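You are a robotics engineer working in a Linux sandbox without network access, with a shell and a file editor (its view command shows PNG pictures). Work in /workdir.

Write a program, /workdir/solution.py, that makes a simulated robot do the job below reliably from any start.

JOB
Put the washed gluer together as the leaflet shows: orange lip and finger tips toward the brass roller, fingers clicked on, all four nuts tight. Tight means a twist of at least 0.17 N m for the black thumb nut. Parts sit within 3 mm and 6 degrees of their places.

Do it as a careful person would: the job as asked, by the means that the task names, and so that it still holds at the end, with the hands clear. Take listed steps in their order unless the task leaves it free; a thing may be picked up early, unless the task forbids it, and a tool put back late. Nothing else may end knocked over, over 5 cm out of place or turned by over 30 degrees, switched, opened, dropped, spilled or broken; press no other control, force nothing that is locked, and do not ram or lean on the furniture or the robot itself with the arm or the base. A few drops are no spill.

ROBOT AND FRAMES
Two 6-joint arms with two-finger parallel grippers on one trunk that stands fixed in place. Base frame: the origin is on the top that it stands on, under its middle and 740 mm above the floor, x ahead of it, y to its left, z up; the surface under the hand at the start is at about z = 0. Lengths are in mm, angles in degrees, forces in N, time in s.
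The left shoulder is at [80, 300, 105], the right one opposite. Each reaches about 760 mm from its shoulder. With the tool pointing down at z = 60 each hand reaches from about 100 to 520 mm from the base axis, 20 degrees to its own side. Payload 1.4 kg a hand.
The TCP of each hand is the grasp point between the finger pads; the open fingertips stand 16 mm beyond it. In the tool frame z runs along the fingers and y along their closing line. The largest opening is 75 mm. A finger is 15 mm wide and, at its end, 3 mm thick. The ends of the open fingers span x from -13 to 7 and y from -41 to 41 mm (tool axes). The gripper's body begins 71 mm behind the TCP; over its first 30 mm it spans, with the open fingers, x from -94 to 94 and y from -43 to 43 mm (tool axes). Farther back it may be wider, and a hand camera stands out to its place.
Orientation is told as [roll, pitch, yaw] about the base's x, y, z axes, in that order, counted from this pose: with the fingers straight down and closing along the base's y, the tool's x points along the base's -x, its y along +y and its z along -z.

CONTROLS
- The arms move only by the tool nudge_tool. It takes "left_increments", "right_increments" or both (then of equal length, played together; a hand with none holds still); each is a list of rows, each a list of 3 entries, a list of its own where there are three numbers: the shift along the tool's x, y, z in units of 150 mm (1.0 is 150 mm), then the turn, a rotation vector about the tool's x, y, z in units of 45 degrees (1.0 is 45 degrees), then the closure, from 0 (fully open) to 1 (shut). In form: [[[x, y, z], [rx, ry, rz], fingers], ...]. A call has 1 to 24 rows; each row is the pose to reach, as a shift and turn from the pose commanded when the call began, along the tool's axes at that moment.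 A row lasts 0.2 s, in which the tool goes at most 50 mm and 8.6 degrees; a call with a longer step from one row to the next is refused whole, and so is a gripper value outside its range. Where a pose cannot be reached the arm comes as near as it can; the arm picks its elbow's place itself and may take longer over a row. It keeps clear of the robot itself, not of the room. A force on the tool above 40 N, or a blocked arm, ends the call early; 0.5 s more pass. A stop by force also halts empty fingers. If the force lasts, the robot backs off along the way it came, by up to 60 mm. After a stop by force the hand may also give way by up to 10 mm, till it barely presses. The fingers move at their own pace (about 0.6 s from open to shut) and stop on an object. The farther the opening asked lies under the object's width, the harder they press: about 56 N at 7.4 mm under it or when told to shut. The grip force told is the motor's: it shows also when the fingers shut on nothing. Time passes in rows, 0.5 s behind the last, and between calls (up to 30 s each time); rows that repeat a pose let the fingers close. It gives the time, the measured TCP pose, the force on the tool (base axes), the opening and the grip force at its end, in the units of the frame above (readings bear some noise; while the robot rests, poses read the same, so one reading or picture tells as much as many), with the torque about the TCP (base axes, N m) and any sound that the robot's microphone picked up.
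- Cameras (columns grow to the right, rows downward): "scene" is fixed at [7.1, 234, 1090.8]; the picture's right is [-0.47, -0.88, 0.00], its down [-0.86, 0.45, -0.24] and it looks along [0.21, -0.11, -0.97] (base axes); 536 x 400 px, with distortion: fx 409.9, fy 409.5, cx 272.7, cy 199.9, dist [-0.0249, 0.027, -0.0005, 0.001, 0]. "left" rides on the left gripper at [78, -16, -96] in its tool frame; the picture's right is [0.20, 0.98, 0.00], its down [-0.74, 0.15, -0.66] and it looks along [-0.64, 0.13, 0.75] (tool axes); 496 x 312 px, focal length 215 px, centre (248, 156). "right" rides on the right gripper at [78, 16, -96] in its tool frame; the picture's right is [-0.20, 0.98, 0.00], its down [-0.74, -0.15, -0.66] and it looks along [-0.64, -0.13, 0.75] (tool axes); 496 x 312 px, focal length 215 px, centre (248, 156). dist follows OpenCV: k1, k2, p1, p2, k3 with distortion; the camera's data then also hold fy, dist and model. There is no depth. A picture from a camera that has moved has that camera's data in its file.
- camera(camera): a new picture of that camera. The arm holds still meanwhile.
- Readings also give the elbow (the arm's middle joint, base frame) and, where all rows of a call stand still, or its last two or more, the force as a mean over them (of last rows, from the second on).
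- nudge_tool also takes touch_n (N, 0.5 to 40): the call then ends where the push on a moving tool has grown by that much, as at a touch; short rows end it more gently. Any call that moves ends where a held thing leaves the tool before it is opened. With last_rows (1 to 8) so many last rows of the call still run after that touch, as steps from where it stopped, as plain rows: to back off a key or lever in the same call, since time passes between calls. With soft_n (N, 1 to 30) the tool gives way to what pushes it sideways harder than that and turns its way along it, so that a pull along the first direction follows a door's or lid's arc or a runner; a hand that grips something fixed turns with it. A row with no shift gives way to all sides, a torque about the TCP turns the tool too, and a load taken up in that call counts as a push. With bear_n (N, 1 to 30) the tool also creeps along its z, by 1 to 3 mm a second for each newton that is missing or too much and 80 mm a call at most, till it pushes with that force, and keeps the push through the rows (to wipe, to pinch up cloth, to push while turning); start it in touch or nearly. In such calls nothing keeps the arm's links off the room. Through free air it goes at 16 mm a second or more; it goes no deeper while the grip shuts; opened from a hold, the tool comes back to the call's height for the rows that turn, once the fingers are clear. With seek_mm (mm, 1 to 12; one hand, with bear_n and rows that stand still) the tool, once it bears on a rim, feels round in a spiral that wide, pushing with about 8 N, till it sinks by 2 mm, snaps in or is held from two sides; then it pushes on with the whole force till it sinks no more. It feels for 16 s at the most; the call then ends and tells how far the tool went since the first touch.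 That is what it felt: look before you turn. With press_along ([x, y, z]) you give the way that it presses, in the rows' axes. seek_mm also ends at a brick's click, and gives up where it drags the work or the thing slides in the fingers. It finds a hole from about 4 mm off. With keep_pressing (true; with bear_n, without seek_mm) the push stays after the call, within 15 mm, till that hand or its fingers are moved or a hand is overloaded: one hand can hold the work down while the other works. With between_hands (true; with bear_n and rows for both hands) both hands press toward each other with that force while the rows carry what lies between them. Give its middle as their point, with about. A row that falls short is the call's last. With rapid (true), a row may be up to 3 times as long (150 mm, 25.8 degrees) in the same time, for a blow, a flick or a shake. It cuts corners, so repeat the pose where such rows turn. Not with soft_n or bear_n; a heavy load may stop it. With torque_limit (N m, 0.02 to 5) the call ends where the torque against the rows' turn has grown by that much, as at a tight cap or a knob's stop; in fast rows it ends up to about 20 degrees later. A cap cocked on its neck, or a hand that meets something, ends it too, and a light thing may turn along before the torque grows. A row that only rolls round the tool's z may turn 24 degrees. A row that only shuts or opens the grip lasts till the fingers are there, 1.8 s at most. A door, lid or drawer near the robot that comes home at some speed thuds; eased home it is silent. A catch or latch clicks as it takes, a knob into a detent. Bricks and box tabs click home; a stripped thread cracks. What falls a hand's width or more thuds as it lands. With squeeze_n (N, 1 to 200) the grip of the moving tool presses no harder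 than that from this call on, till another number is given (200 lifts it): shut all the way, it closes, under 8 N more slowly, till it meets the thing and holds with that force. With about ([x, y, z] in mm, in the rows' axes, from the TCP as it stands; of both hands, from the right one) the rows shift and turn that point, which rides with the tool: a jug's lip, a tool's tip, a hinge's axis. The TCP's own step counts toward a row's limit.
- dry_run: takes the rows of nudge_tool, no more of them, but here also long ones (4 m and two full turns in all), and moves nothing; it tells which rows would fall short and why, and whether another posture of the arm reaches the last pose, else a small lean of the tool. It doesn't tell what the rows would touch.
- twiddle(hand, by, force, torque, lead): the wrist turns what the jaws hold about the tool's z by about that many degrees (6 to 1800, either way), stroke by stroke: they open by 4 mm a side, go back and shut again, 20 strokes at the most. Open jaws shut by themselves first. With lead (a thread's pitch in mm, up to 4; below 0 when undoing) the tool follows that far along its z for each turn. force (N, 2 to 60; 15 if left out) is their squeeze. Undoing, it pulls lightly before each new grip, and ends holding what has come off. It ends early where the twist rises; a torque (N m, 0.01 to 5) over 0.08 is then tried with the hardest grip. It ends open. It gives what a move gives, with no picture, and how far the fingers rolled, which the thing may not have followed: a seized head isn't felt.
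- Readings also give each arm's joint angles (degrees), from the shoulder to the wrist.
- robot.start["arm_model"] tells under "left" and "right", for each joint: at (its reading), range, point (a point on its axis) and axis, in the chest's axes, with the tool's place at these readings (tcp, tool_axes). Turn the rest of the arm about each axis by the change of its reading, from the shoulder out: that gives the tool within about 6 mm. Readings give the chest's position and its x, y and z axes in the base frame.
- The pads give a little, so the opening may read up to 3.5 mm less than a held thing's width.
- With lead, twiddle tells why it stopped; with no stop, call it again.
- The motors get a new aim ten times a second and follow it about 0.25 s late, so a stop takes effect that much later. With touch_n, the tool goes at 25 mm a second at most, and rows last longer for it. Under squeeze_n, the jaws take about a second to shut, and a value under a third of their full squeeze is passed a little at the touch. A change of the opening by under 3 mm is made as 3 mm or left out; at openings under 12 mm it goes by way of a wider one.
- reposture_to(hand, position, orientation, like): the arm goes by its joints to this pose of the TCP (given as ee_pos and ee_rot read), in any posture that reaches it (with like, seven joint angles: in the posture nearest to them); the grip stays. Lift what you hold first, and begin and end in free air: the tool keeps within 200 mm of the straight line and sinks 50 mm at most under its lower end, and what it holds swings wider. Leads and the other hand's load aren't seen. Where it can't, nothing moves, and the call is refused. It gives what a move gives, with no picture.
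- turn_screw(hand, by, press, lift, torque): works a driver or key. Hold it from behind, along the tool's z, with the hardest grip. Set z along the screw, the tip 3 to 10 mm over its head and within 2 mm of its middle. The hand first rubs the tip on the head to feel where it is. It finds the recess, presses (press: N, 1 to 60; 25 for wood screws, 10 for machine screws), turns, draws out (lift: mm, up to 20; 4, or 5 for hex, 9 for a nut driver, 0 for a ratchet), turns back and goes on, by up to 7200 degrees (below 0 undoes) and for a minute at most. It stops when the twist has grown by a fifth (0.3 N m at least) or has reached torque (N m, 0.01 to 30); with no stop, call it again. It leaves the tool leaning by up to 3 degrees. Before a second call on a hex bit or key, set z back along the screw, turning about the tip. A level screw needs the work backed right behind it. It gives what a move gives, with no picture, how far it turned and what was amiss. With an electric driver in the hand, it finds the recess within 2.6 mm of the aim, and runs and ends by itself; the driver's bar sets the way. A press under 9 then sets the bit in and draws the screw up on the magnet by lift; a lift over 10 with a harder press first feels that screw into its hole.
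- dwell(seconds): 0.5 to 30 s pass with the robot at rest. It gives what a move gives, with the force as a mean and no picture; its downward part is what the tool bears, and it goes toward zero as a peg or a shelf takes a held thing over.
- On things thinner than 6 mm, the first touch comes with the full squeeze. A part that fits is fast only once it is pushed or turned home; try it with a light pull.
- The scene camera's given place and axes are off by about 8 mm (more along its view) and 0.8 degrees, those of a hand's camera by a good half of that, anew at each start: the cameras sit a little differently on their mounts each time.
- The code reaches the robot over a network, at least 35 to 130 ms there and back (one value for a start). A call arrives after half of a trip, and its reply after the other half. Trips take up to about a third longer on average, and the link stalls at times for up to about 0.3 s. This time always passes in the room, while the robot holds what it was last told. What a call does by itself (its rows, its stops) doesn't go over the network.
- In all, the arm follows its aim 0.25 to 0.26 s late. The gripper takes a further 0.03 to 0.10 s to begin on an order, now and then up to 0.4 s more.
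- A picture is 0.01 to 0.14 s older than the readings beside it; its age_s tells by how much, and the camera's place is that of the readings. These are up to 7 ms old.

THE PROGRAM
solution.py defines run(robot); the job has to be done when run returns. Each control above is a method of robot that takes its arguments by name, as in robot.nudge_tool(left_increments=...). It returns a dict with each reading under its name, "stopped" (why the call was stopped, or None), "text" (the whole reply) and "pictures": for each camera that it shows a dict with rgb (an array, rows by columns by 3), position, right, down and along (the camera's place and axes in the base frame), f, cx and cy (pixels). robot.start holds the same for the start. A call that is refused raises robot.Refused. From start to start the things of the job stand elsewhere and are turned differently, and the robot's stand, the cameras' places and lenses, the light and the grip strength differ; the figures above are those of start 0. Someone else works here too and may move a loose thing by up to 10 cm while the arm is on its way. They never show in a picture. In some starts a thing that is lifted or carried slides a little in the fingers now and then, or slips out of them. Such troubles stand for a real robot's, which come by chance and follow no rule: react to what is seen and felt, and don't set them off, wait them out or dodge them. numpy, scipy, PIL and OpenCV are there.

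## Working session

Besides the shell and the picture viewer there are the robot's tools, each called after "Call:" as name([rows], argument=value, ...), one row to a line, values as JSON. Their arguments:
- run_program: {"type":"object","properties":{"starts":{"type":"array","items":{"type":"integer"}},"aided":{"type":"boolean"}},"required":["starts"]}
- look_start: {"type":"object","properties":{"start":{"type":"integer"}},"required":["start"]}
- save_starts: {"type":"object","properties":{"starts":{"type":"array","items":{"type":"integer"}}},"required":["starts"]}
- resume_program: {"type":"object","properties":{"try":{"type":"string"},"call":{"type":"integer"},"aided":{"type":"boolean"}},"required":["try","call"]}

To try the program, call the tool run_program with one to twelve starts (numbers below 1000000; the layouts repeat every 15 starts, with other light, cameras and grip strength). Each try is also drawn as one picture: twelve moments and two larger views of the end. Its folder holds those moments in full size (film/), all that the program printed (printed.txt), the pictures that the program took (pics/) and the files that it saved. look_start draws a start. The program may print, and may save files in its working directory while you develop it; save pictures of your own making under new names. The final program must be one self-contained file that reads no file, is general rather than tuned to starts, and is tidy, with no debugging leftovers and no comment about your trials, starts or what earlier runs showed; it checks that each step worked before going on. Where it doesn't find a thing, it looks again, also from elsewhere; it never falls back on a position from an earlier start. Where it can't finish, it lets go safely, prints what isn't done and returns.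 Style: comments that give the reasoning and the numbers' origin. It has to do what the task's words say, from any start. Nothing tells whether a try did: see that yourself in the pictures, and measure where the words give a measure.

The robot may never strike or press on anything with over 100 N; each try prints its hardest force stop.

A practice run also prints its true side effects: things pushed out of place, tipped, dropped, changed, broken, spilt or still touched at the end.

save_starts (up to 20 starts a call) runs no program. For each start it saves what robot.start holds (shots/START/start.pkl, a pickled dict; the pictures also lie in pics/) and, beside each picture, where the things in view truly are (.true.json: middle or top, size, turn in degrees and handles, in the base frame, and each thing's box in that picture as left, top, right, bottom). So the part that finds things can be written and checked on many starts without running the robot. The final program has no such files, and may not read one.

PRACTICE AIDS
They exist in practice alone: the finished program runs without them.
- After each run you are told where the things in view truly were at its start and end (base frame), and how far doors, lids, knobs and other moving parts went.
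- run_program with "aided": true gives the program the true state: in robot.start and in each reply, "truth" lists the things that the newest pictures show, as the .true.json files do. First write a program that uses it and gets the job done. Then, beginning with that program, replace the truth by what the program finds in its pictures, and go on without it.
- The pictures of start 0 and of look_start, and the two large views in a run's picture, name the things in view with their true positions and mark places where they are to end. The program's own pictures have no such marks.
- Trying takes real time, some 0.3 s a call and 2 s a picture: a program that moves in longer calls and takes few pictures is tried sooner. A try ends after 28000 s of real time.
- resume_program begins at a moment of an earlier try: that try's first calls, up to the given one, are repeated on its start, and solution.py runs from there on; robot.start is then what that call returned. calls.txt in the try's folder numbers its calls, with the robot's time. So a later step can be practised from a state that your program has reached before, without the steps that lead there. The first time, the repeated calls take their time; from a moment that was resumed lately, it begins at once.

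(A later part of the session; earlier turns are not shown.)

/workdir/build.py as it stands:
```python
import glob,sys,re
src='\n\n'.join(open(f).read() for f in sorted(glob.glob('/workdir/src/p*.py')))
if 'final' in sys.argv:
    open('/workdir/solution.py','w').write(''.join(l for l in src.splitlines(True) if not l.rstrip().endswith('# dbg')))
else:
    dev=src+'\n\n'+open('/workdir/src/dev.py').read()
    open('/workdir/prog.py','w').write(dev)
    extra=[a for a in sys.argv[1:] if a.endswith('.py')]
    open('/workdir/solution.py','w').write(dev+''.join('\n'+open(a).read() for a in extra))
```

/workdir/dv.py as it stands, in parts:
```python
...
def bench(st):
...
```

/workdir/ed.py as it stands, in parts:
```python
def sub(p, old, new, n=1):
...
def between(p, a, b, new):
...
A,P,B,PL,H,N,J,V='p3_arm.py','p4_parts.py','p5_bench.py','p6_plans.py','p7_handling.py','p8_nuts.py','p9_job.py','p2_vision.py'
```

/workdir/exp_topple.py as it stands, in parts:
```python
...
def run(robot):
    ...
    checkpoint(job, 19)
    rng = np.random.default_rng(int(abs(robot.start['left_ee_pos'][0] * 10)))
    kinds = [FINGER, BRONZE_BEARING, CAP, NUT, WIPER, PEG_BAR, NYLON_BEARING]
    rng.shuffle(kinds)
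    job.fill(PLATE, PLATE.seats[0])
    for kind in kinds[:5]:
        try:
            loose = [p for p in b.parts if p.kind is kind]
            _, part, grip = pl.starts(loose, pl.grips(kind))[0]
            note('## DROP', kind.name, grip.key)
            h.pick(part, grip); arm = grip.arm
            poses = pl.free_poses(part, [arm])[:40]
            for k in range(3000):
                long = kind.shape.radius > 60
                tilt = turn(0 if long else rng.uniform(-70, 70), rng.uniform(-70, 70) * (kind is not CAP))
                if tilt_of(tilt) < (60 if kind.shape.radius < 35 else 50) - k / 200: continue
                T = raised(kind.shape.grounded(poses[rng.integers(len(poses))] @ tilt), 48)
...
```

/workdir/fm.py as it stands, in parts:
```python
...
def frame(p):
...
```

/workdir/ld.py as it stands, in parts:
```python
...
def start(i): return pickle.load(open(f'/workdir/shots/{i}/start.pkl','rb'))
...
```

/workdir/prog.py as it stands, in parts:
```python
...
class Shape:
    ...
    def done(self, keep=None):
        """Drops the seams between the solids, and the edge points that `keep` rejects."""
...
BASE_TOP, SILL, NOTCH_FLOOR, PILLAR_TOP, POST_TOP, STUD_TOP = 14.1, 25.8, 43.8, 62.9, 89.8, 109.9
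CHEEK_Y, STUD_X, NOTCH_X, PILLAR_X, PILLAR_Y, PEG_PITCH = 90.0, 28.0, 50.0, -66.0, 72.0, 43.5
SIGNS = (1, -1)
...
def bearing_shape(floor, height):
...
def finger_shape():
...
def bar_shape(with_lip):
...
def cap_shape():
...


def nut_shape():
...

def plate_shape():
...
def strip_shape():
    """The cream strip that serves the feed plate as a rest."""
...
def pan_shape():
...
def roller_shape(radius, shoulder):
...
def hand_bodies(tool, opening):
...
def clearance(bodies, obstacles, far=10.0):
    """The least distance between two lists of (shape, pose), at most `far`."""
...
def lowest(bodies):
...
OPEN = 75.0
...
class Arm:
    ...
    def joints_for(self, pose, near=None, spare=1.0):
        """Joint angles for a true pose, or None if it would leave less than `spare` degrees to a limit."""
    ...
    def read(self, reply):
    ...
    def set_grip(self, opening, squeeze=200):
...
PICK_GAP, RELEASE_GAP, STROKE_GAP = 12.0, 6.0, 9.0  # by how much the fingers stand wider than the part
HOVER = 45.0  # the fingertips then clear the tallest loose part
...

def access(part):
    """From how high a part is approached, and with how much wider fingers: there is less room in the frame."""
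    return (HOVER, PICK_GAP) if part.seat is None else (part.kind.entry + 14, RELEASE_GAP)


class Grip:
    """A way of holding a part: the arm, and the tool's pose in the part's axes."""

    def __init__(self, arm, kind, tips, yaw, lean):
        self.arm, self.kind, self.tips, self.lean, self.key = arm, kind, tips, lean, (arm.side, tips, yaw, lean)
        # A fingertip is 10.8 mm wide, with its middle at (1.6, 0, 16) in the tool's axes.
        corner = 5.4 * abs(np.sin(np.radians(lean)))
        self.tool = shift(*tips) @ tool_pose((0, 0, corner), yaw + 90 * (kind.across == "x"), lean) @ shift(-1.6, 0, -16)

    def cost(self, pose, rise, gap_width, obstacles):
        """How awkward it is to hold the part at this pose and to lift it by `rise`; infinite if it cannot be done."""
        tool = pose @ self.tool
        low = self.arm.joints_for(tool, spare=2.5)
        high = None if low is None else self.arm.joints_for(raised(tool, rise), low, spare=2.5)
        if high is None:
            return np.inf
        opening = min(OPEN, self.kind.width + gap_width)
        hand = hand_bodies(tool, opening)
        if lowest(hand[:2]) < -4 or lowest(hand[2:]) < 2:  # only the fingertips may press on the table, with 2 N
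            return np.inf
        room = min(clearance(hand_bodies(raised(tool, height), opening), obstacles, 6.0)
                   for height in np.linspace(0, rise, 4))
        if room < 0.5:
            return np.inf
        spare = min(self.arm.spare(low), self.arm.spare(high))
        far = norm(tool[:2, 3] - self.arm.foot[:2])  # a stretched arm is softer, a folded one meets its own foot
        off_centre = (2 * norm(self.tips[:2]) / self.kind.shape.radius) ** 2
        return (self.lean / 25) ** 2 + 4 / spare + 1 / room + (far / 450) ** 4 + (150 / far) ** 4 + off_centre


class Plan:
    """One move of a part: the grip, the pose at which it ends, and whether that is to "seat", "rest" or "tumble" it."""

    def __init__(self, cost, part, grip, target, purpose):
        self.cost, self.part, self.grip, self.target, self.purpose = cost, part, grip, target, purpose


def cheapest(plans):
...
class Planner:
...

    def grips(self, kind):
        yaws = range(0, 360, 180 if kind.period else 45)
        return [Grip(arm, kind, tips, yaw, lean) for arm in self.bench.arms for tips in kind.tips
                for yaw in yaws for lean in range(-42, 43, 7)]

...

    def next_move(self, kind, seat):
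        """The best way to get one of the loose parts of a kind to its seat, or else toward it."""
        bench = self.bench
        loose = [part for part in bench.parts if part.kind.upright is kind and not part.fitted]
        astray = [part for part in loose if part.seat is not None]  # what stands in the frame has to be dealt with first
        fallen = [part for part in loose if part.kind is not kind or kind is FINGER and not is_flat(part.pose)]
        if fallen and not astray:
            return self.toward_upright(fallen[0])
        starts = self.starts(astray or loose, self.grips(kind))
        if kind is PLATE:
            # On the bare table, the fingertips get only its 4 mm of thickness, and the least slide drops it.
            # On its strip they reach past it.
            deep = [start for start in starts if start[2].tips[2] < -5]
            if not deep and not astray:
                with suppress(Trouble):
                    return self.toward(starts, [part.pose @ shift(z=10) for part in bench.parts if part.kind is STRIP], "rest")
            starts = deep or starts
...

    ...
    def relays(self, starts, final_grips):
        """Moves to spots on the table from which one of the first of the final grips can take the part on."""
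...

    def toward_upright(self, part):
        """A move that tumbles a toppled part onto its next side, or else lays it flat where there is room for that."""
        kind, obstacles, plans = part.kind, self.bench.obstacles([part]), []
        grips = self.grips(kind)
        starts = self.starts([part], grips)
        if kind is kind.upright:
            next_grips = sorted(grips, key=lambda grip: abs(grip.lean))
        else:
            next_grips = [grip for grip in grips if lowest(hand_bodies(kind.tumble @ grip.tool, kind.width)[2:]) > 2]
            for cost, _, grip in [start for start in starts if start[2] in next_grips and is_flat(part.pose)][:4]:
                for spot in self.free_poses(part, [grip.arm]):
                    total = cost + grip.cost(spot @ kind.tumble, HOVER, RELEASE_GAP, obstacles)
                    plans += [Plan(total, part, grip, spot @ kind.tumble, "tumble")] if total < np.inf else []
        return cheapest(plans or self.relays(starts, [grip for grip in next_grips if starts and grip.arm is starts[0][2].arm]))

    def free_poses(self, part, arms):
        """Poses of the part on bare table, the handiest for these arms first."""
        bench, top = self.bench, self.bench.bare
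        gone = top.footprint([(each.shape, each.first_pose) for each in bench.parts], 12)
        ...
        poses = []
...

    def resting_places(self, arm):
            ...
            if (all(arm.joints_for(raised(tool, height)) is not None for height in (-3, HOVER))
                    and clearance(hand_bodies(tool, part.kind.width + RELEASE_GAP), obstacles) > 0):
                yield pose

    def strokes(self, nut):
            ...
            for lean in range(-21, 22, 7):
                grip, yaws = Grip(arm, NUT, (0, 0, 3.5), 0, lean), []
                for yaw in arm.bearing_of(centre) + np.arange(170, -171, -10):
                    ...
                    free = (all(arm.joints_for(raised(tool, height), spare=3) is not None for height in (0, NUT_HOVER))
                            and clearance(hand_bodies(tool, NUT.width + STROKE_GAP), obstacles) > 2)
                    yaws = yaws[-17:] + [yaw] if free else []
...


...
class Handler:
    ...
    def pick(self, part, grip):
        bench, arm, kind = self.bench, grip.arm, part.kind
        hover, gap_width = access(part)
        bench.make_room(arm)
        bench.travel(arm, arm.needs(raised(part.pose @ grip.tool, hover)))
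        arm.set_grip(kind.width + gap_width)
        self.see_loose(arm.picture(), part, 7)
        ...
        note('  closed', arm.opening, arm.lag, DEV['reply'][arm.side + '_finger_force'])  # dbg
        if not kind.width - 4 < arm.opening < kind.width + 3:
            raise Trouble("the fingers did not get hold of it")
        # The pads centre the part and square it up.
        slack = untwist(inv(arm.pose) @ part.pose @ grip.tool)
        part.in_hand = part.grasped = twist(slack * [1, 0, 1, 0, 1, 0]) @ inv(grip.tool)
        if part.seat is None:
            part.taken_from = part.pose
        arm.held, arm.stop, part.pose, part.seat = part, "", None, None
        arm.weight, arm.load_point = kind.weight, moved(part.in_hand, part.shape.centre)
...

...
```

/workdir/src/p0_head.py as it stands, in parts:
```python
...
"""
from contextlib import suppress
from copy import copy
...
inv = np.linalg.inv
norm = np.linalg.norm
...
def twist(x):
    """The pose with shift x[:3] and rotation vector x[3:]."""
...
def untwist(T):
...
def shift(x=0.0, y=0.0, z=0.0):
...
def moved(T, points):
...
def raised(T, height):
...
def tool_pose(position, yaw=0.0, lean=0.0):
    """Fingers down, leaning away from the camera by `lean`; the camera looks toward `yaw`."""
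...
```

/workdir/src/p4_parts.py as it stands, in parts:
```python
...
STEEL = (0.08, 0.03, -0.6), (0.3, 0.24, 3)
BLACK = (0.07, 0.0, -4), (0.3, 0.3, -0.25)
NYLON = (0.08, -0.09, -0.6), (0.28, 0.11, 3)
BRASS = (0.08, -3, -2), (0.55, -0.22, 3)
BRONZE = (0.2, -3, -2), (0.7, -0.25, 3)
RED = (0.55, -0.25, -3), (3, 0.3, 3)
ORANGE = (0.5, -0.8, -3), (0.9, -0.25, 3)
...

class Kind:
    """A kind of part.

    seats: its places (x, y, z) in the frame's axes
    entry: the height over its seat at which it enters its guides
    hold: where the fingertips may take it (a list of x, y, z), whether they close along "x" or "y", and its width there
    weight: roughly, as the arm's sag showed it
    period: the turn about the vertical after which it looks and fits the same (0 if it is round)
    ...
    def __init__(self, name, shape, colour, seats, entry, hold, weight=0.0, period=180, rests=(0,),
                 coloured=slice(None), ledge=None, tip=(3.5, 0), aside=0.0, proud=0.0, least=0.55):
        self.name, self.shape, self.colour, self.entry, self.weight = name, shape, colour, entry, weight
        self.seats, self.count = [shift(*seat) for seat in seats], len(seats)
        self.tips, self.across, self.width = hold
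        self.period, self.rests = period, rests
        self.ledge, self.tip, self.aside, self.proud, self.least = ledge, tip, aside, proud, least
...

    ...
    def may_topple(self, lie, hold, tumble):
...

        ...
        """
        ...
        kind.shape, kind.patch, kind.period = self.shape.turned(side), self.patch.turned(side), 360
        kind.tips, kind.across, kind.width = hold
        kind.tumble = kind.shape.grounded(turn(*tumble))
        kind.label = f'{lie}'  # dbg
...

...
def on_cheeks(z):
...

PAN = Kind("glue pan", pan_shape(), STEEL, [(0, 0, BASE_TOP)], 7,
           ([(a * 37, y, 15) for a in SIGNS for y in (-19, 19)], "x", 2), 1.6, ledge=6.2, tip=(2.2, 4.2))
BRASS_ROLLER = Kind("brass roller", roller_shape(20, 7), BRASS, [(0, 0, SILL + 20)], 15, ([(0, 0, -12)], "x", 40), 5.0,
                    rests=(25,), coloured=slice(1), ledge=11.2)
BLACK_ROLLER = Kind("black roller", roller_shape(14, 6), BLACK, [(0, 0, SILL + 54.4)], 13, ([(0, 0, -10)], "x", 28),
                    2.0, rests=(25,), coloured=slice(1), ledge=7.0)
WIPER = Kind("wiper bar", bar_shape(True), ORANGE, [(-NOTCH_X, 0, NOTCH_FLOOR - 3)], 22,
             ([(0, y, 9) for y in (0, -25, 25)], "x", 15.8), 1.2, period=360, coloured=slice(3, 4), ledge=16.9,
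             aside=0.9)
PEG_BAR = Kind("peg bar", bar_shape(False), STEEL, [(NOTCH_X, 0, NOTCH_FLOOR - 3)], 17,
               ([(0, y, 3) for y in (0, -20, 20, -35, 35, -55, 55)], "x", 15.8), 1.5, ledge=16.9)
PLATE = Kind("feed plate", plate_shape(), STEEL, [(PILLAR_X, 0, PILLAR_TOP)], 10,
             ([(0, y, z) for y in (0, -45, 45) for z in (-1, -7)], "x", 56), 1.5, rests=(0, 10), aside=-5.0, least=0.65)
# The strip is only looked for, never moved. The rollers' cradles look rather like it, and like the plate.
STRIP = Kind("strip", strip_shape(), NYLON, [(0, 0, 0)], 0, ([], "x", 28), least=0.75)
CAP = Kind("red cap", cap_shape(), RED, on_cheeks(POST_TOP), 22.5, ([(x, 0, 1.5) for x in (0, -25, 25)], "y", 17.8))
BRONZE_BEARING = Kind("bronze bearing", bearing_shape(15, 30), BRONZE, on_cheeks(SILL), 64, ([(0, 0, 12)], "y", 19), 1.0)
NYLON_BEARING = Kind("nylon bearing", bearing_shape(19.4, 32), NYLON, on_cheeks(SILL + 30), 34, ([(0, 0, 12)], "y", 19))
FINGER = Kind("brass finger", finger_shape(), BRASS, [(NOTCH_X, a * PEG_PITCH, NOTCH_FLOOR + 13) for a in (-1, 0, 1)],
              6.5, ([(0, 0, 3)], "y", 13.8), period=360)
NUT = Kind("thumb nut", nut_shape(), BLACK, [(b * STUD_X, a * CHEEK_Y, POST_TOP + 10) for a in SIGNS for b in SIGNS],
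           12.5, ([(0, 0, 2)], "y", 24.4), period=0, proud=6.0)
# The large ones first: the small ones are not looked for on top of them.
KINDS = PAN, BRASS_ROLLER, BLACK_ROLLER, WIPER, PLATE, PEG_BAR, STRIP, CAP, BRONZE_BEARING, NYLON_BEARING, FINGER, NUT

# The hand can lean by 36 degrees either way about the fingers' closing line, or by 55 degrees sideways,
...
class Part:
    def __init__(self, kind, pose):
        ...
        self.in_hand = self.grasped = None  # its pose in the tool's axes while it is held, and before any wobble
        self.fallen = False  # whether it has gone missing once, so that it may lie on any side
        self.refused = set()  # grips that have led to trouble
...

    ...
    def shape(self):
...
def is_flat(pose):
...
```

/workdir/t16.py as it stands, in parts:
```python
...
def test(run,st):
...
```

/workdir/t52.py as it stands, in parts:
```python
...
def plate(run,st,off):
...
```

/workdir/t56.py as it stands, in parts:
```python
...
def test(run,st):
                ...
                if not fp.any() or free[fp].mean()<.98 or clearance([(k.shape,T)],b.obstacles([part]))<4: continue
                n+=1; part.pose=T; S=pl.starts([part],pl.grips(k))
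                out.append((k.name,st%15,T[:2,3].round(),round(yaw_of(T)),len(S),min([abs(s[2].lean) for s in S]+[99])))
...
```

```bash
cd /workdir && export OMP_NUM_THREADS=1 OPENBLAS_NUM_THREADS=1 && python3 - <<'EOF'
from ed import *
sub('p0_head.py',"from contextlib import suppress","from collections import namedtuple\nfrom contextlib import suppress")
sub(P,'''class Kind:
    """A kind of part.
''','''# Where the fingertips may take a part (a list of x, y, z), whether they close along "x" or "y", and its width there.
Hold = namedtuple("Hold", "tips across width")


class Kind:
    """A kind of part.
''')
sub(P,'''    hold: where the fingertips may take it (a list of x, y, z), whether they close along "x" or "y", and its width there
''','''    hold: how it is held as a rule
    spare: another hold, which only serves to get it out of a cramped spot
''')
sub(P,"aside=0.0, proud=0.0, least=0.55):","aside=0.0, proud=0.0, least=0.55, spare=None):")
sub(P,"        self.tips, self.across, self.width = hold\n","        self.hold, self.spare = hold, spare\n")
sub(P,"        kind.tips, kind.across, kind.width = hold\n","        kind.hold, kind.spare = hold, None\n")
import re
s=open('src/'+P).read()
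s=re.sub(r'(?<![a-zA-Z])\(\[(.*?)\], "([xy])", ([0-9.]+)\)',r'Hold([\1], "\2", \3)',s)
open('src/'+P,'w').write(s)
between(P,'PAN = Kind("glue pan"',"# The large ones first",'''PAN = Kind("glue pan", pan_shape(), STEEL, [(0, 0, BASE_TOP)], 7,
           Hold([(a * 37, y, 15) for a in SIGNS for y in (-19, 19)], "x", 2), 1.6, ledge=6.2, tip=(2.2, 4.2))
BRASS_ROLLER = Kind("brass roller", roller_shape(20, 7), BRASS, [(0, 0, SILL + 20)], 15,
                    Hold([(0, 0, -12)], "x", 40), 5.0, rests=(25,), coloured=slice(1), ledge=11.2)
BLACK_ROLLER = Kind("black roller", roller_shape(14, 6), BLACK, [(0, 0, SILL + 54.4)], 13,
                    Hold([(0, 0, -10)], "x", 28), 2.0, rests=(25,), coloured=slice(1), ledge=7.0)
WIPER = Kind("wiper bar", bar_shape(True), ORANGE, [(-NOTCH_X, 0, NOTCH_FLOOR - 3)], 22,
             Hold([(0, y, 9) for y in (0, -25, 25)], "x", 15.8), 1.2, period=360, coloured=slice(3, 4), ledge=16.9,
             aside=0.9, spare=Hold([(0, y, 9) for y in (-50, 50)], "x", 15.8))
PEG_BAR = Kind("peg bar", bar_shape(False), STEEL, [(NOTCH_X, 0, NOTCH_FLOOR - 3)], 17,
               Hold([(0, y, 3) for y in (0, -20, 20, -35, 35, -55, 55)], "x", 15.8), 1.5, ledge=16.9)
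PLATE = Kind("feed plate", plate_shape(), STEEL, [(PILLAR_X, 0, PILLAR_TOP)], 10,
             Hold([(0, y, z) for y in (0, -45, 45) for z in (-1, -7)], "x", 56), 1.5, rests=(0, 10), aside=-5.0, least=0.65)
# The strip is only looked for, never moved. The rollers' cradles look rather like it, and like the plate.
STRIP = Kind("strip", strip_shape(), NYLON, [(0, 0, 0)], 0, None, least=0.75)
CAP = Kind("red cap", cap_shape(), RED, on_cheeks(POST_TOP), 22.5, Hold([(x, 0, 1.5) for x in (0, -25, 25)], "y", 17.8))
BRONZE_BEARING = Kind("bronze bearing", bearing_shape(15, 30), BRONZE, on_cheeks(SILL), 64,
                      Hold([(0, 0, 12)], "y", 19), 1.0, spare=Hold([(0, 0, 12)], "x", 38))
NYLON_BEARING = Kind("nylon bearing", bearing_shape(19.4, 32), NYLON, on_cheeks(SILL + 30), 34,
                     Hold([(0, 0, 12)], "y", 19), spare=Hold([(0, 0, 12)], "x", 38))
FINGER = Kind("brass finger", finger_shape(), BRASS, [(NOTCH_X, a * PEG_PITCH, NOTCH_FLOOR + 13) for a in (-1, 0, 1)],
              6.5, Hold([(0, 0, 3)], "y", 13.8), period=360, spare=Hold([(0, 0, 7.2)], "x", 17.8))
NUT = Kind("thumb nut", nut_shape(), BLACK, [(b * STUD_X, a * CHEEK_Y, POST_TOP + 10) for a in SIGNS for b in SIGNS],
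           12.5, Hold([(0, 0, 2)], "y", 24.4), period=0, proud=6.0)
''')
sub(P,"        self.fallen = False","        self.width = None  # where it is held\n        self.fallen = False")
between(PL,"def access(part):","class Plan:",'''class Grip:
    """A way of holding a part: the arm, and the tool's pose in the part's axes."""

    def __init__(self, arm, kind, hold, tips, yaw, lean, slack=PICK_GAP):
        self.arm, self.kind, self.width, self.tips, self.lean, self.slack = arm, kind, hold.width, tips, lean, slack
        yaw += 90 * (hold.across == "x")
        self.key = arm.side, tips, yaw, lean
        # A fingertip is 10.8 mm wide, with its middle at (1.6, 0, 16) in the tool's axes.
        corner = 5.4 * abs(np.sin(np.radians(lean)))
        self.tool = shift(*tips) @ tool_pose((0, 0, corner), yaw, lean) @ shift(-1.6, 0, -16)

    def access(self, part):
        """From how high a part is approached, and with how much wider fingers: there is less room in the frame."""
        return (HOVER, self.slack) if part.seat is None else (part.kind.entry + 14, RELEASE_GAP)

    def cost(self, pose, rise, slack, obstacles):
        """How awkward it is to hold the part at this pose and to lift it by `rise`; infinite if it cannot be done."""
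        tool = pose @ self.tool
        low = self.arm.joints_for(tool, spare=2.5)
        high = None if low is None else self.arm.joints_for(raised(tool, rise), low, spare=2.5)
        if high is None:
            return np.inf
        opening = min(OPEN, self.width + slack)
        hand = hand_bodies(tool, opening)
        if lowest(hand[:2]) < -4 or lowest(hand[2:]) < 2:  # only the fingertips may press on the table, with 2 N
            return np.inf
        room = min(clearance(hand_bodies(raised(tool, height), opening), obstacles, 6.0)
                   for height in np.linspace(0, rise, 4))
        if room < 0.5:
            return np.inf
        spare = min(self.arm.spare(low), self.arm.spare(high))
        far = norm(tool[:2, 3] - self.arm.foot[:2])  # a stretched arm is softer, a folded one meets its own foot
        off_centre = (2 * norm(self.tips[:2]) / self.kind.shape.radius) ** 2
        return (self.lean / 25) ** 2 + 4 / spare + 1 / room + (far / 450) ** 4 + (150 / far) ** 4 + off_centre


''')
between(PL,"    def grips(self, kind):","    def next_move(",'''    def grips(self, kind, cramped=False):
        """The usual grips; for a cramped spot, more of them, with the fingers opened less."""
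        holds = [kind.hold, kind.spare] if cramped and kind.spare else [kind.hold]
        yaws = range(0, 360, 180 if kind.period else 45)
        leans, slack = (range(-56, 57, 7), RELEASE_GAP) if cramped else (range(-42, 43, 7), PICK_GAP)
        return [Grip(arm, kind, hold, tips, yaw, lean, slack)
                for arm in self.bench.arms for hold in holds for tips in hold.tips for yaw in yaws for lean in leans]

    def starts(self, parts):
        """The ways to pick up one of these like parts, as (cost, part, grip), the best first."""
        for cramped in (False, True):
            starts = [(grip.cost(part.pose, *grip.access(part), self.bench.obstacles([part])), part, grip)
                      for part in parts for grip in self.grips(part.kind, cramped) if grip.key not in part.refused]
            starts = sorted((start for start in starts if start[0] < np.inf), key=lambda start: start[0])
            if starts:
                break
        return starts

''')
sub(PL,"self.starts(astray or loose, self.grips(kind))","self.starts(astray or loose)")
between(PL,"    def toward_upright(","    def free_poses(",'''    def toward_upright(self, part):
        """A move that tumbles a toppled part onto its next side, or else lays it flat where there is room for that."""
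        kind, starts, obstacles, plans = part.kind, self.starts([part]), self.bench.obstacles([part]), []

        def suits(grip):
            if kind is kind.upright:
                return grip.lean == 0
            return lowest(hand_bodies(kind.tumble @ grip.tool, grip.width)[2:]) > 2

        if kind is not kind.upright and is_flat(part.pose):
            for cost, _, grip in [start for start in starts if suits(start[2])][:4]:
                for spot in self.free_poses(part, [grip.arm]):
                    total = cost + grip.cost(spot @ kind.tumble, HOVER, RELEASE_GAP, obstacles)
                    plans += [Plan(total, part, grip, spot @ kind.tumble, "tumble")] if total < np.inf else []
        next_grips = [grip for grip in self.grips(kind) if starts and grip.arm is starts[0][2].arm and suits(grip)]
        return cheapest(plans or self.relays(starts, next_grips))

''')
sub(PL,"part.kind.width + RELEASE_GAP","part.width + RELEASE_GAP")
sub(PL,"NUT.width","grip.width"); sub(PL,"Grip(arm, NUT, (0, 0, 3.5), 0, lean)","Grip(arm, NUT, NUT.hold, (0, 0, 3.5), 0, lean)")
sub(N,"NUT.width","self.grip.width",9)
sub(H,"hover, gap_width = access(part)","hover, slack = grip.access(part)")
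sub(H,"arm.set_grip(kind.width + gap_width)","arm.set_grip(grip.width + slack)")
sub(H,"if not kind.width - 4 < arm.opening < kind.width + 3:","if not grip.width - 4 < arm.opening < grip.width + 3:")
sub(H,"        slack = untwist(inv(arm.pose) @ part.pose @ grip.tool)\n        part.in_hand = part.grasped = twist(slack * ","        miss = untwist(inv(arm.pose) @ part.pose @ grip.tool)\n        part.in_hand = part.grasped = twist(miss * ")
sub(H,'arm.held, arm.stop, part.pose, part.seat = part, "", None, None','arm.held, arm.stop, part.pose, part.seat, part.width = part, "", None, None, grip.width')
sub(H,"part.kind.width","part.width",9)
for f,a,b in (('t56.py',"pl.starts([part],pl.grips(k))","pl.starts([part])"),('t16.py','k.width','p.grip.width'),('exp_topple.py','pl.starts(loose, pl.grips(kind))','pl.starts(loose)')):
    s=open(f).read().replace(a,b); open(f,'w').write(s)
EOF
grep -n "may_topple(" src/p4_parts.py | cut -c1-120 | head -5; python3 build.py; time python3 t56.py
```

```text
65:    def may_topple(self, lie, hold, tumble):
133:    FINGER.may_topple((roll, 0), Hold([(0, 0, 3.5)], "y", 13.8), (0, 72))
134:FINGER.may_topple((0, 90), Hold([(0, 0, 5.5)], "y", 13.8), (0, -72))
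136:    bearing.may_topple((90, 0), Hold([(0, 0, 3)], "x", 38), (-72, 0))
137:    bearing.may_topple((0, 90), Hold([(0, 0, 14)], "y", 19), (0, -72))
glue pan 68 none: 0 few: 0 
bronze bearing 168 none: 1 few: 15 1:127,356,157
wiper bar 25 none: 0 few: 0 
peg bar 28 none: 0 few: 0 
brass finger 84 none: 1 few: 3 8:433,-33,100
nylon bearing 56 none: 0 few: 2 
red cap 56 none: 0 few: 1 
thumb nut 112 none: 0 few: 3 
feed plate 28 none: 0 few: 0 
real	3m7.140s
user	5m20.589s
sys	0m0.285s
```

```bash
cd /workdir && export OMP_NUM_THREADS=1 OPENBLAS_NUM_THREADS=1 && python3 -m pyflakes prog.py 2>/dev/null | head; python3 - <<'EOF'
from t16 import *
print(test(12,21))
EOF
python3 build.py; cp -r src src_v5
```

```text
21 |glue L0 |bronz L7 L14 |brass L7 |wiper R7>L0 |peg R21 (0, -20) |brass R14 R21 R14>L0 |nylon R0>L7 R14 |black L7 |red L7 R14 |thumb L7 (l0:170) L7 (l0:170) R14 (r21:140) L14 (r7:150) |feed L21>R7  94s
```

Call:
run_program(starts=[51,52,53,54,55,56,57,58,59,60,61,62])

```text
start 51: the program ran to its end; ended at 2869 s after 1491 calls; force stops 0; side effects: none; picture: runs/026_start51/film.png
truly, at the start (base frame, mm): bronze bearing middle [227.0, 400.0, 15.0], turned -100.0 degrees; red cheek cap middle [428.0, 461.0, 5.0], turned -113.0 degrees; bronze bearing middle [128.0, 450.0, 15.0], turned -110.0 degrees; nylon bearing middle [478.0, -227.0, 16.0], turned -64.0 degrees; red cheek cap middle [337.0, -398.0, 5.0], turned -76.0 degrees; steel glue pan middle [178.0, 269.0, 12.0], turned -94.0 degrees; brass glue roller middle [324.0, 315.0, 25.0], turned -90.0 degrees; black rubber roller middle [396.0, 315.0, 25.0], turned -90.0 degrees; orange wiper bar middle [277.0, -195.0, 8.0], turned -95.0 degrees; peg bar middle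 [352.0, -207.0, 11.0], turned -84.0 degrees; steel feed plate middle [98.0, -108.0, 7.0], turned -93.0 degrees; black thumb nut middle [258.0, 235.0, 7.0], turned -98.0 degrees; black thumb nut middle [167.0, 3.0, 7.0], turned -84.0 degrees; black thumb nut middle [222.0, 107.0, 7.0], turned -93.0 degrees; black thumb nut middle [146.0, 58.0, 7.0], turned -80.0 degrees; brass stripper finger middle [475.0, -103.0, 7.0], turned -14.0 degrees
truly, at the end (base frame, mm): bronze bearing middle [355.0, 150.0, 41.0], turned -90.0 degrees; nylon bearing middle [355.0, 150.0, 72.0], turned 90.0 degrees; red cheek cap middle [355.0, 149.0, 95.0], turned -90.0 degrees; bronze bearing middle [355.0, -30.0, 41.0], turned -90.0 degrees; nylon bearing middle [355.0, -31.0, 72.0], turned -90.0 degrees; red cheek cap middle [354.0, -30.0, 95.0], turned -90.0 degrees; steel glue pan middle [355.0, 61.0, 26.0], turned 90.0 degrees; brass glue roller middle [355.0, 60.0, 46.0], turned 90.0 degrees; black rubber roller middle [355.0, 60.0, 80.0], turned 90.0 degrees; orange wiper bar middle [315.0, 60.0, 49.0], turned -90.0 degrees; peg bar middle [405.0, 59.0, 52.0], turned -90.0 degrees; steel feed plate middle [289.0, 59.0, 70.0], turned -90.0 degrees; black thumb nut middle [327.0, -30.0, 106.0], turned 162.0 degrees; black thumb nut middle [383.0, -30.0, 106.0], turned 176.0 degrees; black thumb nut middle [327.0, 150.0, 106.0], turned -15.0 degrees; black thumb nut middle [383.0, 150.0, 106.0], turned -1.0 degrees
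The gluer is put together.

start 52: the program ran to its end; ended at 2962 s after 1558 calls; force stops 0; side effects: none; picture: runs/026_start52/film.png
truly, at the start (base frame, mm): bronze bearing middle [248.0, 417.0, 15.0], turned -82.0 degrees; nylon bearing middle [237.0, -306.0, 16.0], turned -100.0 degrees; red cheek cap middle [394.0, 479.0, 5.0], turned -65.0 degrees; bronze bearing middle [276.0, 508.0, 15.0], turned -115.0 degrees; nylon bearing middle [429.0, -314.0, 16.0], turned -125.0 degrees; red cheek cap middle [370.0, -378.0, 5.0], turned -79.0 degrees; steel glue pan middle [202.0, 272.0, 12.0], turned -81.0 degrees; brass glue roller middle [324.0, 315.0, 25.0], turned -90.0 degrees; black rubber roller middle [396.0, 315.0, 25.0], turned -90.0 degrees; orange wiper bar middle [276.0, -173.0, 8.0], turned -91.0 degrees; peg bar middle [338.0, -185.0, 11.0], turned -99.0 degrees; steel feed plate middle [155.0, -182.0, 7.0], turned -79.0 degrees; black thumb nut middle [216.0, 164.0, 7.0], turned -84.0 degrees; black thumb nut middle [177.0, 90.0, 7.0], turned -103.0 degrees; black thumb nut middle [221.0, 79.0, 7.0], turned -87.0 degrees; black thumb nut middle [159.0, -22.0, 7.0], turned -78.0 degrees
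truly, at the end (base frame, mm): red cheek cap middle [354.0, 150.0, 95.0], turned -90.0 degrees; bronze bearing middle [355.0, -30.0, 41.0], turned -90.0 degrees; nylon bearing middle [355.0, -30.0, 72.0], turned -90.0 degrees; red cheek cap middle [354.0, -30.0, 95.0], turned -90.0 degrees; steel glue pan middle [355.0, 61.0, 26.0], turned 90.0 degrees; brass glue roller middle [354.0, 61.0, 46.0], turned 90.0 degrees; black rubber roller middle [355.0, 60.0, 80.0], turned 90.0 degrees; orange wiper bar middle [315.0, 60.0, 49.0], turned -90.0 degrees; peg bar middle [405.0, 60.0, 52.0], turned -90.0 degrees; steel feed plate middle [289.0, 61.0, 70.0], turned -90.0 degrees; black thumb nut middle [327.0, -30.0, 106.0], turned -137.0 degrees; black thumb nut middle [327.0, 150.0, 106.0], turned -68.0 degrees; black thumb nut middle [383.0, 150.0, 106.0], turned -11.0 degrees; black thumb nut middle [383.0, -30.0, 106.0], turned -136.0 degrees; brass stripper finger middle [392.0, 60.0, 64.0], turned -90.0 degrees; brass stripper finger middle [392.0, 104.0, 64.0], turned -90.0 degrees
The gluer is put together.

start 53: the program ran to its end; ended at 3943 s after 2129 calls; force stops 0; side effects: none; picture: runs/026_start53/film.png
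truly, at the start (base frame, mm): bronze bearing middle [184.0, 416.0, 15.0], turned -67.0 degrees; nylon bearing middle [279.0, -364.0, 16.0], turned -104.0 degrees; red cheek cap middle [304.0, 494.0, 5.0], turned -105.0 degrees; nylon bearing middle [425.0, -308.0, 16.0], turned -92.0 degrees; red cheek cap middle [161.0, -344.0, 5.0], turned -122.0 degrees; steel glue pan middle [203.0, 287.0, 12.0], turned -87.0 degrees; brass glue roller middle [324.0, 315.0, 25.0], turned -90.0 degrees; black rubber roller middle [396.0, 315.0, 25.0], turned -90.0 degrees; orange wiper bar middle [295.0, -178.0, 8.0], turned -100.0 degrees; peg bar middle [366.0, -205.0, 11.0], turned -97.0 degrees; steel feed plate middle [158.0, -146.0, 7.0], turned -81.0 degrees; black thumb nut middle [208.0, 167.0, 7.0], turned -63.0 degrees; black thumb nut middle [195.0, 87.0, 7.0], turned -122.0 degrees; black thumb nut middle [219.0, 38.0, 7.0], turned -89.0 degrees; black thumb nut middle [146.0, 61.0, 7.0], turned -84.0 degrees; brass stripper finger middle [439.0, -110.0, 7.0], turned 20.0 degrees
truly, at the end (base frame, mm): bronze bearing middle [355.0, -30.0, 41.0], turned -90.0 degrees; red cheek cap middle [355.0, 150.0, 95.0], turned -90.0 degrees; nylon bearing middle [355.0, -30.0, 72.0], turned -90.0 degrees; red cheek cap middle [354.0, -30.0, 95.0], turned -91.0 degrees; steel glue pan middle [355.0, 61.0, 26.0], turned 90.0 degrees; brass glue roller middle [354.0, 60.0, 46.0], turned 90.0 degrees; black rubber roller middle [355.0, 59.0, 80.0], turned 90.0 degrees; orange wiper bar middle [315.0, 61.0, 49.0], turned -90.0 degrees; peg bar middle [405.0, 60.0, 52.0], turned -90.0 degrees; steel feed plate middle [289.0, 60.0, 70.0], turned -90.0 degrees; black thumb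 nut middle [327.0, -30.0, 106.0], turned -120.0 degrees; black thumb nut middle [327.0, 150.0, 106.0], turned -85.0 degrees; black thumb nut middle [383.0, -30.0, 106.0], turned 145.0 degrees; black thumb nut middle [383.0, 150.0, 106.0], turned -6.0 degrees; brass stripper finger middle [393.0, 60.0, 64.0], turned -90.0 degrees; brass stripper finger middle [393.0, 16.0, 64.0], turned -90.0 degrees
The gluer is put together.

start 54: the program ran to its end; ended at 2898 s after 1551 calls; force stops 0; side effects: none; picture: runs/026_start54/film.png
truly, at the start (base frame, mm): bronze bearing middle [145.0, 412.0, 15.0], turned -74.0 degrees; nylon bearing middle [267.0, -333.0, 16.0], turned -80.0 degrees; red cheek cap middle [429.0, 490.0, 5.0], turned -76.0 degrees; bronze bearing middle [222.0, 430.0, 15.0], turned -88.0 degrees; nylon bearing middle [396.0, -264.0, 16.0], turned -101.0 degrees; red cheek cap middle [192.0, -362.0, 5.0], turned -122.0 degrees; steel glue pan middle [203.0, 287.0, 12.0], turned -98.0 degrees; brass glue roller middle [324.0, 315.0, 25.0], turned -90.0 degrees; black rubber roller middle [396.0, 315.0, 25.0], turned -90.0 degrees; orange wiper bar middle [291.0, -188.0, 8.0], turned -95.0 degrees; peg bar middle [348.0, -185.0, 11.0], turned -89.0 degrees; steel feed plate middle [165.0, -184.0, 7.0], turned -87.0 degrees; black thumb nut middle [148.0, 90.0, 7.0], turned -87.0 degrees; black thumb nut middle [226.0, 155.0, 7.0], turned -94.0 degrees; black thumb nut middle [191.0, 21.0, 7.0], turned -85.0 degrees; black thumb nut middle [214.0, -33.0, 7.0], turned -79.0 degrees
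truly, at the end (base frame, mm): bronze bearing middle [355.0, -30.0, 41.0], turned 90.0 degrees; red cheek cap middle [355.0, 150.0, 95.0], turned -90.0 degrees; nylon bearing middle [355.0, -30.0, 72.0], turned -90.0 degrees; red cheek cap middle [354.0, -31.0, 95.0], turned -90.0 degrees; steel glue pan middle [355.0, 61.0, 26.0], turned 90.0 degrees; brass glue roller middle [354.0, 59.0, 46.0], turned 90.0 degrees; black rubber roller middle [355.0, 59.0, 80.0], turned 90.0 degrees; orange wiper bar middle [316.0, 60.0, 49.0], turned -90.0 degrees; peg bar middle [405.0, 60.0, 52.0], turned -90.0 degrees; steel feed plate middle [289.0, 60.0, 70.0], turned -90.0 degrees; black thumb nut middle [383.0, 150.0, 106.0], turned -54.0 degrees; black thumb nut middle [327.0, -30.0, 106.0], turned 135.0 degrees; black thumb nut middle [327.0, 150.0, 106.0], turned -51.0 degrees; black thumb nut middle [383.0, -30.0, 106.0], turned -176.0 degrees; brass stripper finger middle [393.0, 104.0, 64.0], turned -90.0 degrees; brass stripper finger middle [393.0, 16.0, 64.0], turned -90.0 degrees
The gluer is put together.

start 55: the simulator could not run this start; take another

start 56: the simulator could not run this start; take another

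start 57: the program ran to its end; ended at 2990 s after 1622 calls; force stops 0; side effects: none; picture: runs/026_start57/film.png
truly, at the start (base frame, mm): bronze bearing middle [153.0, 417.0, 15.0], turned -62.0 degrees; nylon bearing middle [288.0, -325.0, 16.0], turned -75.0 degrees; red cheek cap middle [316.0, 490.0, 5.0], turned -80.0 degrees; bronze bearing middle [231.0, 488.0, 15.0], turned -79.0 degrees; nylon bearing middle [537.0, -261.0, 16.0], turned -99.0 degrees; red cheek cap middle [170.0, -327.0, 5.0], turned -110.0 degrees; steel glue pan middle [207.0, 294.0, 12.0], turned -90.0 degrees; brass glue roller middle [324.0, 315.0, 25.0], turned -90.0 degrees; black rubber roller middle [396.0, 315.0, 25.0], turned -90.0 degrees; orange wiper bar middle [295.0, -189.0, 8.0], turned -85.0 degrees; peg bar middle [448.0, -201.0, 11.0], turned -87.0 degrees; steel feed plate middle [161.0, -142.0, 7.0], turned -86.0 degrees; black thumb nut middle [148.0, 105.0, 7.0], turned -70.0 degrees; black thumb nut middle [211.0, 127.0, 7.0], turned -80.0 degrees; black thumb nut middle [187.0, 27.0, 7.0], turned -112.0 degrees; black thumb nut middle [225.0, -85.0, 7.0], turned -77.0 degrees
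truly, at the end (base frame, mm): bronze bearing middle [355.0, -30.0, 41.0], turned -90.0 degrees; red cheek cap middle [354.0, 151.0, 95.0], turned -90.0 degrees; nylon bearing middle [355.0, -30.0, 72.0], turned -90.0 degrees; red cheek cap middle [354.0, -31.0, 95.0], turned 90.0 degrees; steel glue pan middle [354.0, 61.0, 26.0], turned 90.0 degrees; brass glue roller middle [354.0, 61.0, 46.0], turned 90.0 degrees; black rubber roller middle [354.0, 60.0, 80.0], turned 90.0 degrees; orange wiper bar middle [316.0, 60.0, 49.0], turned -90.0 degrees; peg bar middle [405.0, 60.0, 52.0], turned -90.0 degrees; steel feed plate middle [289.0, 60.0, 70.0], turned -90.0 degrees; black thumb nut middle [327.0, -30.0, 106.0], turned -37.0 degrees; black thumb nut middle [383.0, 150.0, 106.0], turned -46.0 degrees; black thumb nut middle [327.0, 150.0, 106.0], turned -78.0 degrees; black thumb nut middle [383.0, -30.0, 106.0], turned 176.0 degrees; brass stripper finger middle [393.0, 104.0, 64.0], turned -90.0 degrees; brass stripper finger middle [393.0, 16.0, 64.0], turned -90.0 degrees
The gluer is put together.

start 58: the simulator could not run this start; take another

start 59: the simulator could not run this start; take another

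start 60: the simulator could not run this start; take another

start 61: the simulator could not run this start; take another

start 62: the simulator could not run this start; take another
```

```bash
cd /workdir; ls -d runs/026*; df -h /workdir /tmp | cat; free -m; du -sh runs; for d in runs/026*; do echo "$d: $(ls $d | tr '\n' ' ')"; tail -1 $d/notes.txt 2>/dev/null | cut -c1-150; done; grep -h "TROUBLE\|DETOUR\|CRASH\|WIDE" runs/026*/notes.txt | cut -c1-140
```

```text
runs/026_start51
runs/026_start52
runs/026_start53
runs/026_start54
runs/026_start55
runs/026_start56
runs/026_start57
runs/026_start58
runs/026_start59
runs/026_start60
runs/026_start61
runs/026_start62
Filesystem      Size  Used Avail Use% Mounted on
/dev/vda        252G  6.2G   75G   8% /
/dev/vda        252G  6.2G   75G   8% /
               total        used        free      shared  buff/cache   available
Mem:            3984         291        3765          13         103        3693
Swap:              0           0           0
4.6G	runs
runs/026_start51: calls.txt film film.png notes.txt pics printed.txt replies.txt solution.py state views 
[1491 p190] cpu 197.51 real 4766.99 clock 2868.90
runs/026_start52: calls.txt film film.png notes.txt pics printed.txt replies.txt solution.py state views 
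[1558 p195] cpu 206.30 real 4912.10 clock 2961.70
runs/026_start53: calls.txt film film.png notes.txt pics printed.txt replies.txt solution.py state views 
[2129 p252] cpu 249.44 real 6550.09 clock 3943.10
runs/026_start54: calls.txt film film.png notes.txt pics printed.txt replies.txt solution.py state views 
[1551 p208] cpu 236.26 real 5053.05 clock 2897.70
runs/026_start55: notes.txt pics printed.txt replies.txt solution.py views 
[106 p33] stock brass roller 0.87@326,311,24,-1/0
runs/026_start56: notes.txt pics printed.txt replies.txt solution.py views 
[106 p33] stock glue pan 0.86@215,285,0,173/0 0.39@231,-192,-0,-6/0
runs/026_start57: calls.txt film film.png notes.txt pics printed.txt replies.txt solution.py state views 
[1622 p204] cpu 223.21 real 5144.82 clock 2990.00
runs/026_start58: notes.txt pics printed.txt replies.txt solution.py views 
[103 p32] stock nylon bearing 0.91@474,-361,-0,-12/0 0.91@278,-382,-0,23/0 0.39@217,-140,-0,175/0
runs/026_start59: notes.txt pics printed.txt replies.txt solution.py state views 
[106 p33] step 19 clock 116.40
runs/026_start60: notes.txt pics printed.txt replies.txt solution.py views 
[106 p33] errors [ 2.33  0.33 -0.31 -3.25 -1.47  1.85 -0.5   0.29 -1.79 -0.08  0.21 -0.08 -0.43  3.08 -0.98  0.39 -0.81 -0.18] [-3.02 -0.   -0.51  4.5
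runs/026_start61: notes.txt pics printed.txt replies.txt solution.py views 
[104 p32] stock brass roller 0.75@330,318,24,0/0
runs/026_start62: notes.txt pics printed.txt replies.txt solution.py state views 
[106 p33] == glue pan ('left', (-37, 19, 15), 270, 0) True seat  [352.49  56.17  14.1    0.     0.    -0.98]
[226 p56] TROUBLE stopped in row 5 (left hand): the held thing left the tool; the commanded pose is now the measured one
[323 p78]   WIDE frame 0.64 325 [ 4.5   3.3  -0.41  0.22  0.05 -0.04]
[323 p78] TROUBLE the frame is not where it was
[464 p101] TROUBLE the hand is held up
[923 p136] TROUBLE it does not go in
[1872 p231]   WIDE frame 0.34 157 [15.3  -4.67 -1.91 -0.09  0.07  7.65]
[142 p41] TROUBLE it is not where it was
[423 p98] TROUBLE it is out of reach
[775 p157]   WIDE frame 0.36 264 [48.42 -7.84 -0.28  0.13 -0.05 -2.02]
[778 p158]   WIDE frame 0.34 322 [51.87 -7.26  0.44 -0.06  0.16 -6.2 ]
[790 p159]   WIDE frame 0.34 266 [53.45 -7.14 -1.97  0.36  0.11 -1.49]
```

```bash
cd /workdir && ls && wc -l src/*.py && cat build.py
```

```text
build.py
dv.py
e1.py
e2.py
e3.py
e4.py
e5.py
e6.py
ed.py
ex.py
exp_topple.py
fm.py
gm.pkl
gm.py
kin.py
ld.py
mask5.pkl
meas.py
nn.py
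pics
pm.py
prog.py
runs
shots
solution.py
src
src_v1
src_v2
src_v3
src_v4
src_v5
ss.py
start0
t1.pkl
t1.py
t10.py
t11.py
t12.py
t13.py
t14.py
t15.py
t16.py
t17.py
t18.py
t19.py
t2.pkl
t2.py
t20.py
t21.py
t22.py
t23.py
t24.py
t25.py
t26.py
t27.py
t28.py
t29.py
t3.pkl
t3.py
t30.py
t31.py
t32.py
t33.pkl
t33.py
t34.py
t35.py
t36.py
t37.py
t38.py
t39.py
t4.pkl
t4.py
t40.py
t41.py
t42.py
t43.py
t44.py
t5.py
t50.py
t51.py
t52.py
t53.py
t54.py
t55.py
t56.py
t6.py
t7.py
t8.pkl
t8.py
t9.py
v
    57 src/dev.py
   106 src/p0_head.py
   333 src/p1_shapes.py
   197 src/p2_vision.py
   285 src/p3_arm.py
   288 src/p4_parts.py
   308 src/p5_bench.py
   193 src/p6_plans.py
   389 src/p7_handling.py
    89 src/p8_nuts.py
   144 src/p9_job.py
  2389 total
import glob,sys,re
src='\n\n'.join(open(f).read() for f in sorted(glob.glob('/workdir/src/p*.py')))
if 'final' in sys.argv:
    open('/workdir/solution.py','w').write(''.join(l for l in src.splitlines(True) if not l.rstrip().endswith('# dbg')))
else:
    dev=src+'\n\n'+open('/workdir/src/dev.py').read()
    open('/workdir/prog.py','w').write(dev)
    extra=[a for a in sys.argv[1:] if a.endswith('.py')]
    open('/workdir/solution.py','w').write(dev+''.join('\n'+open(a).read() for a in extra))
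```

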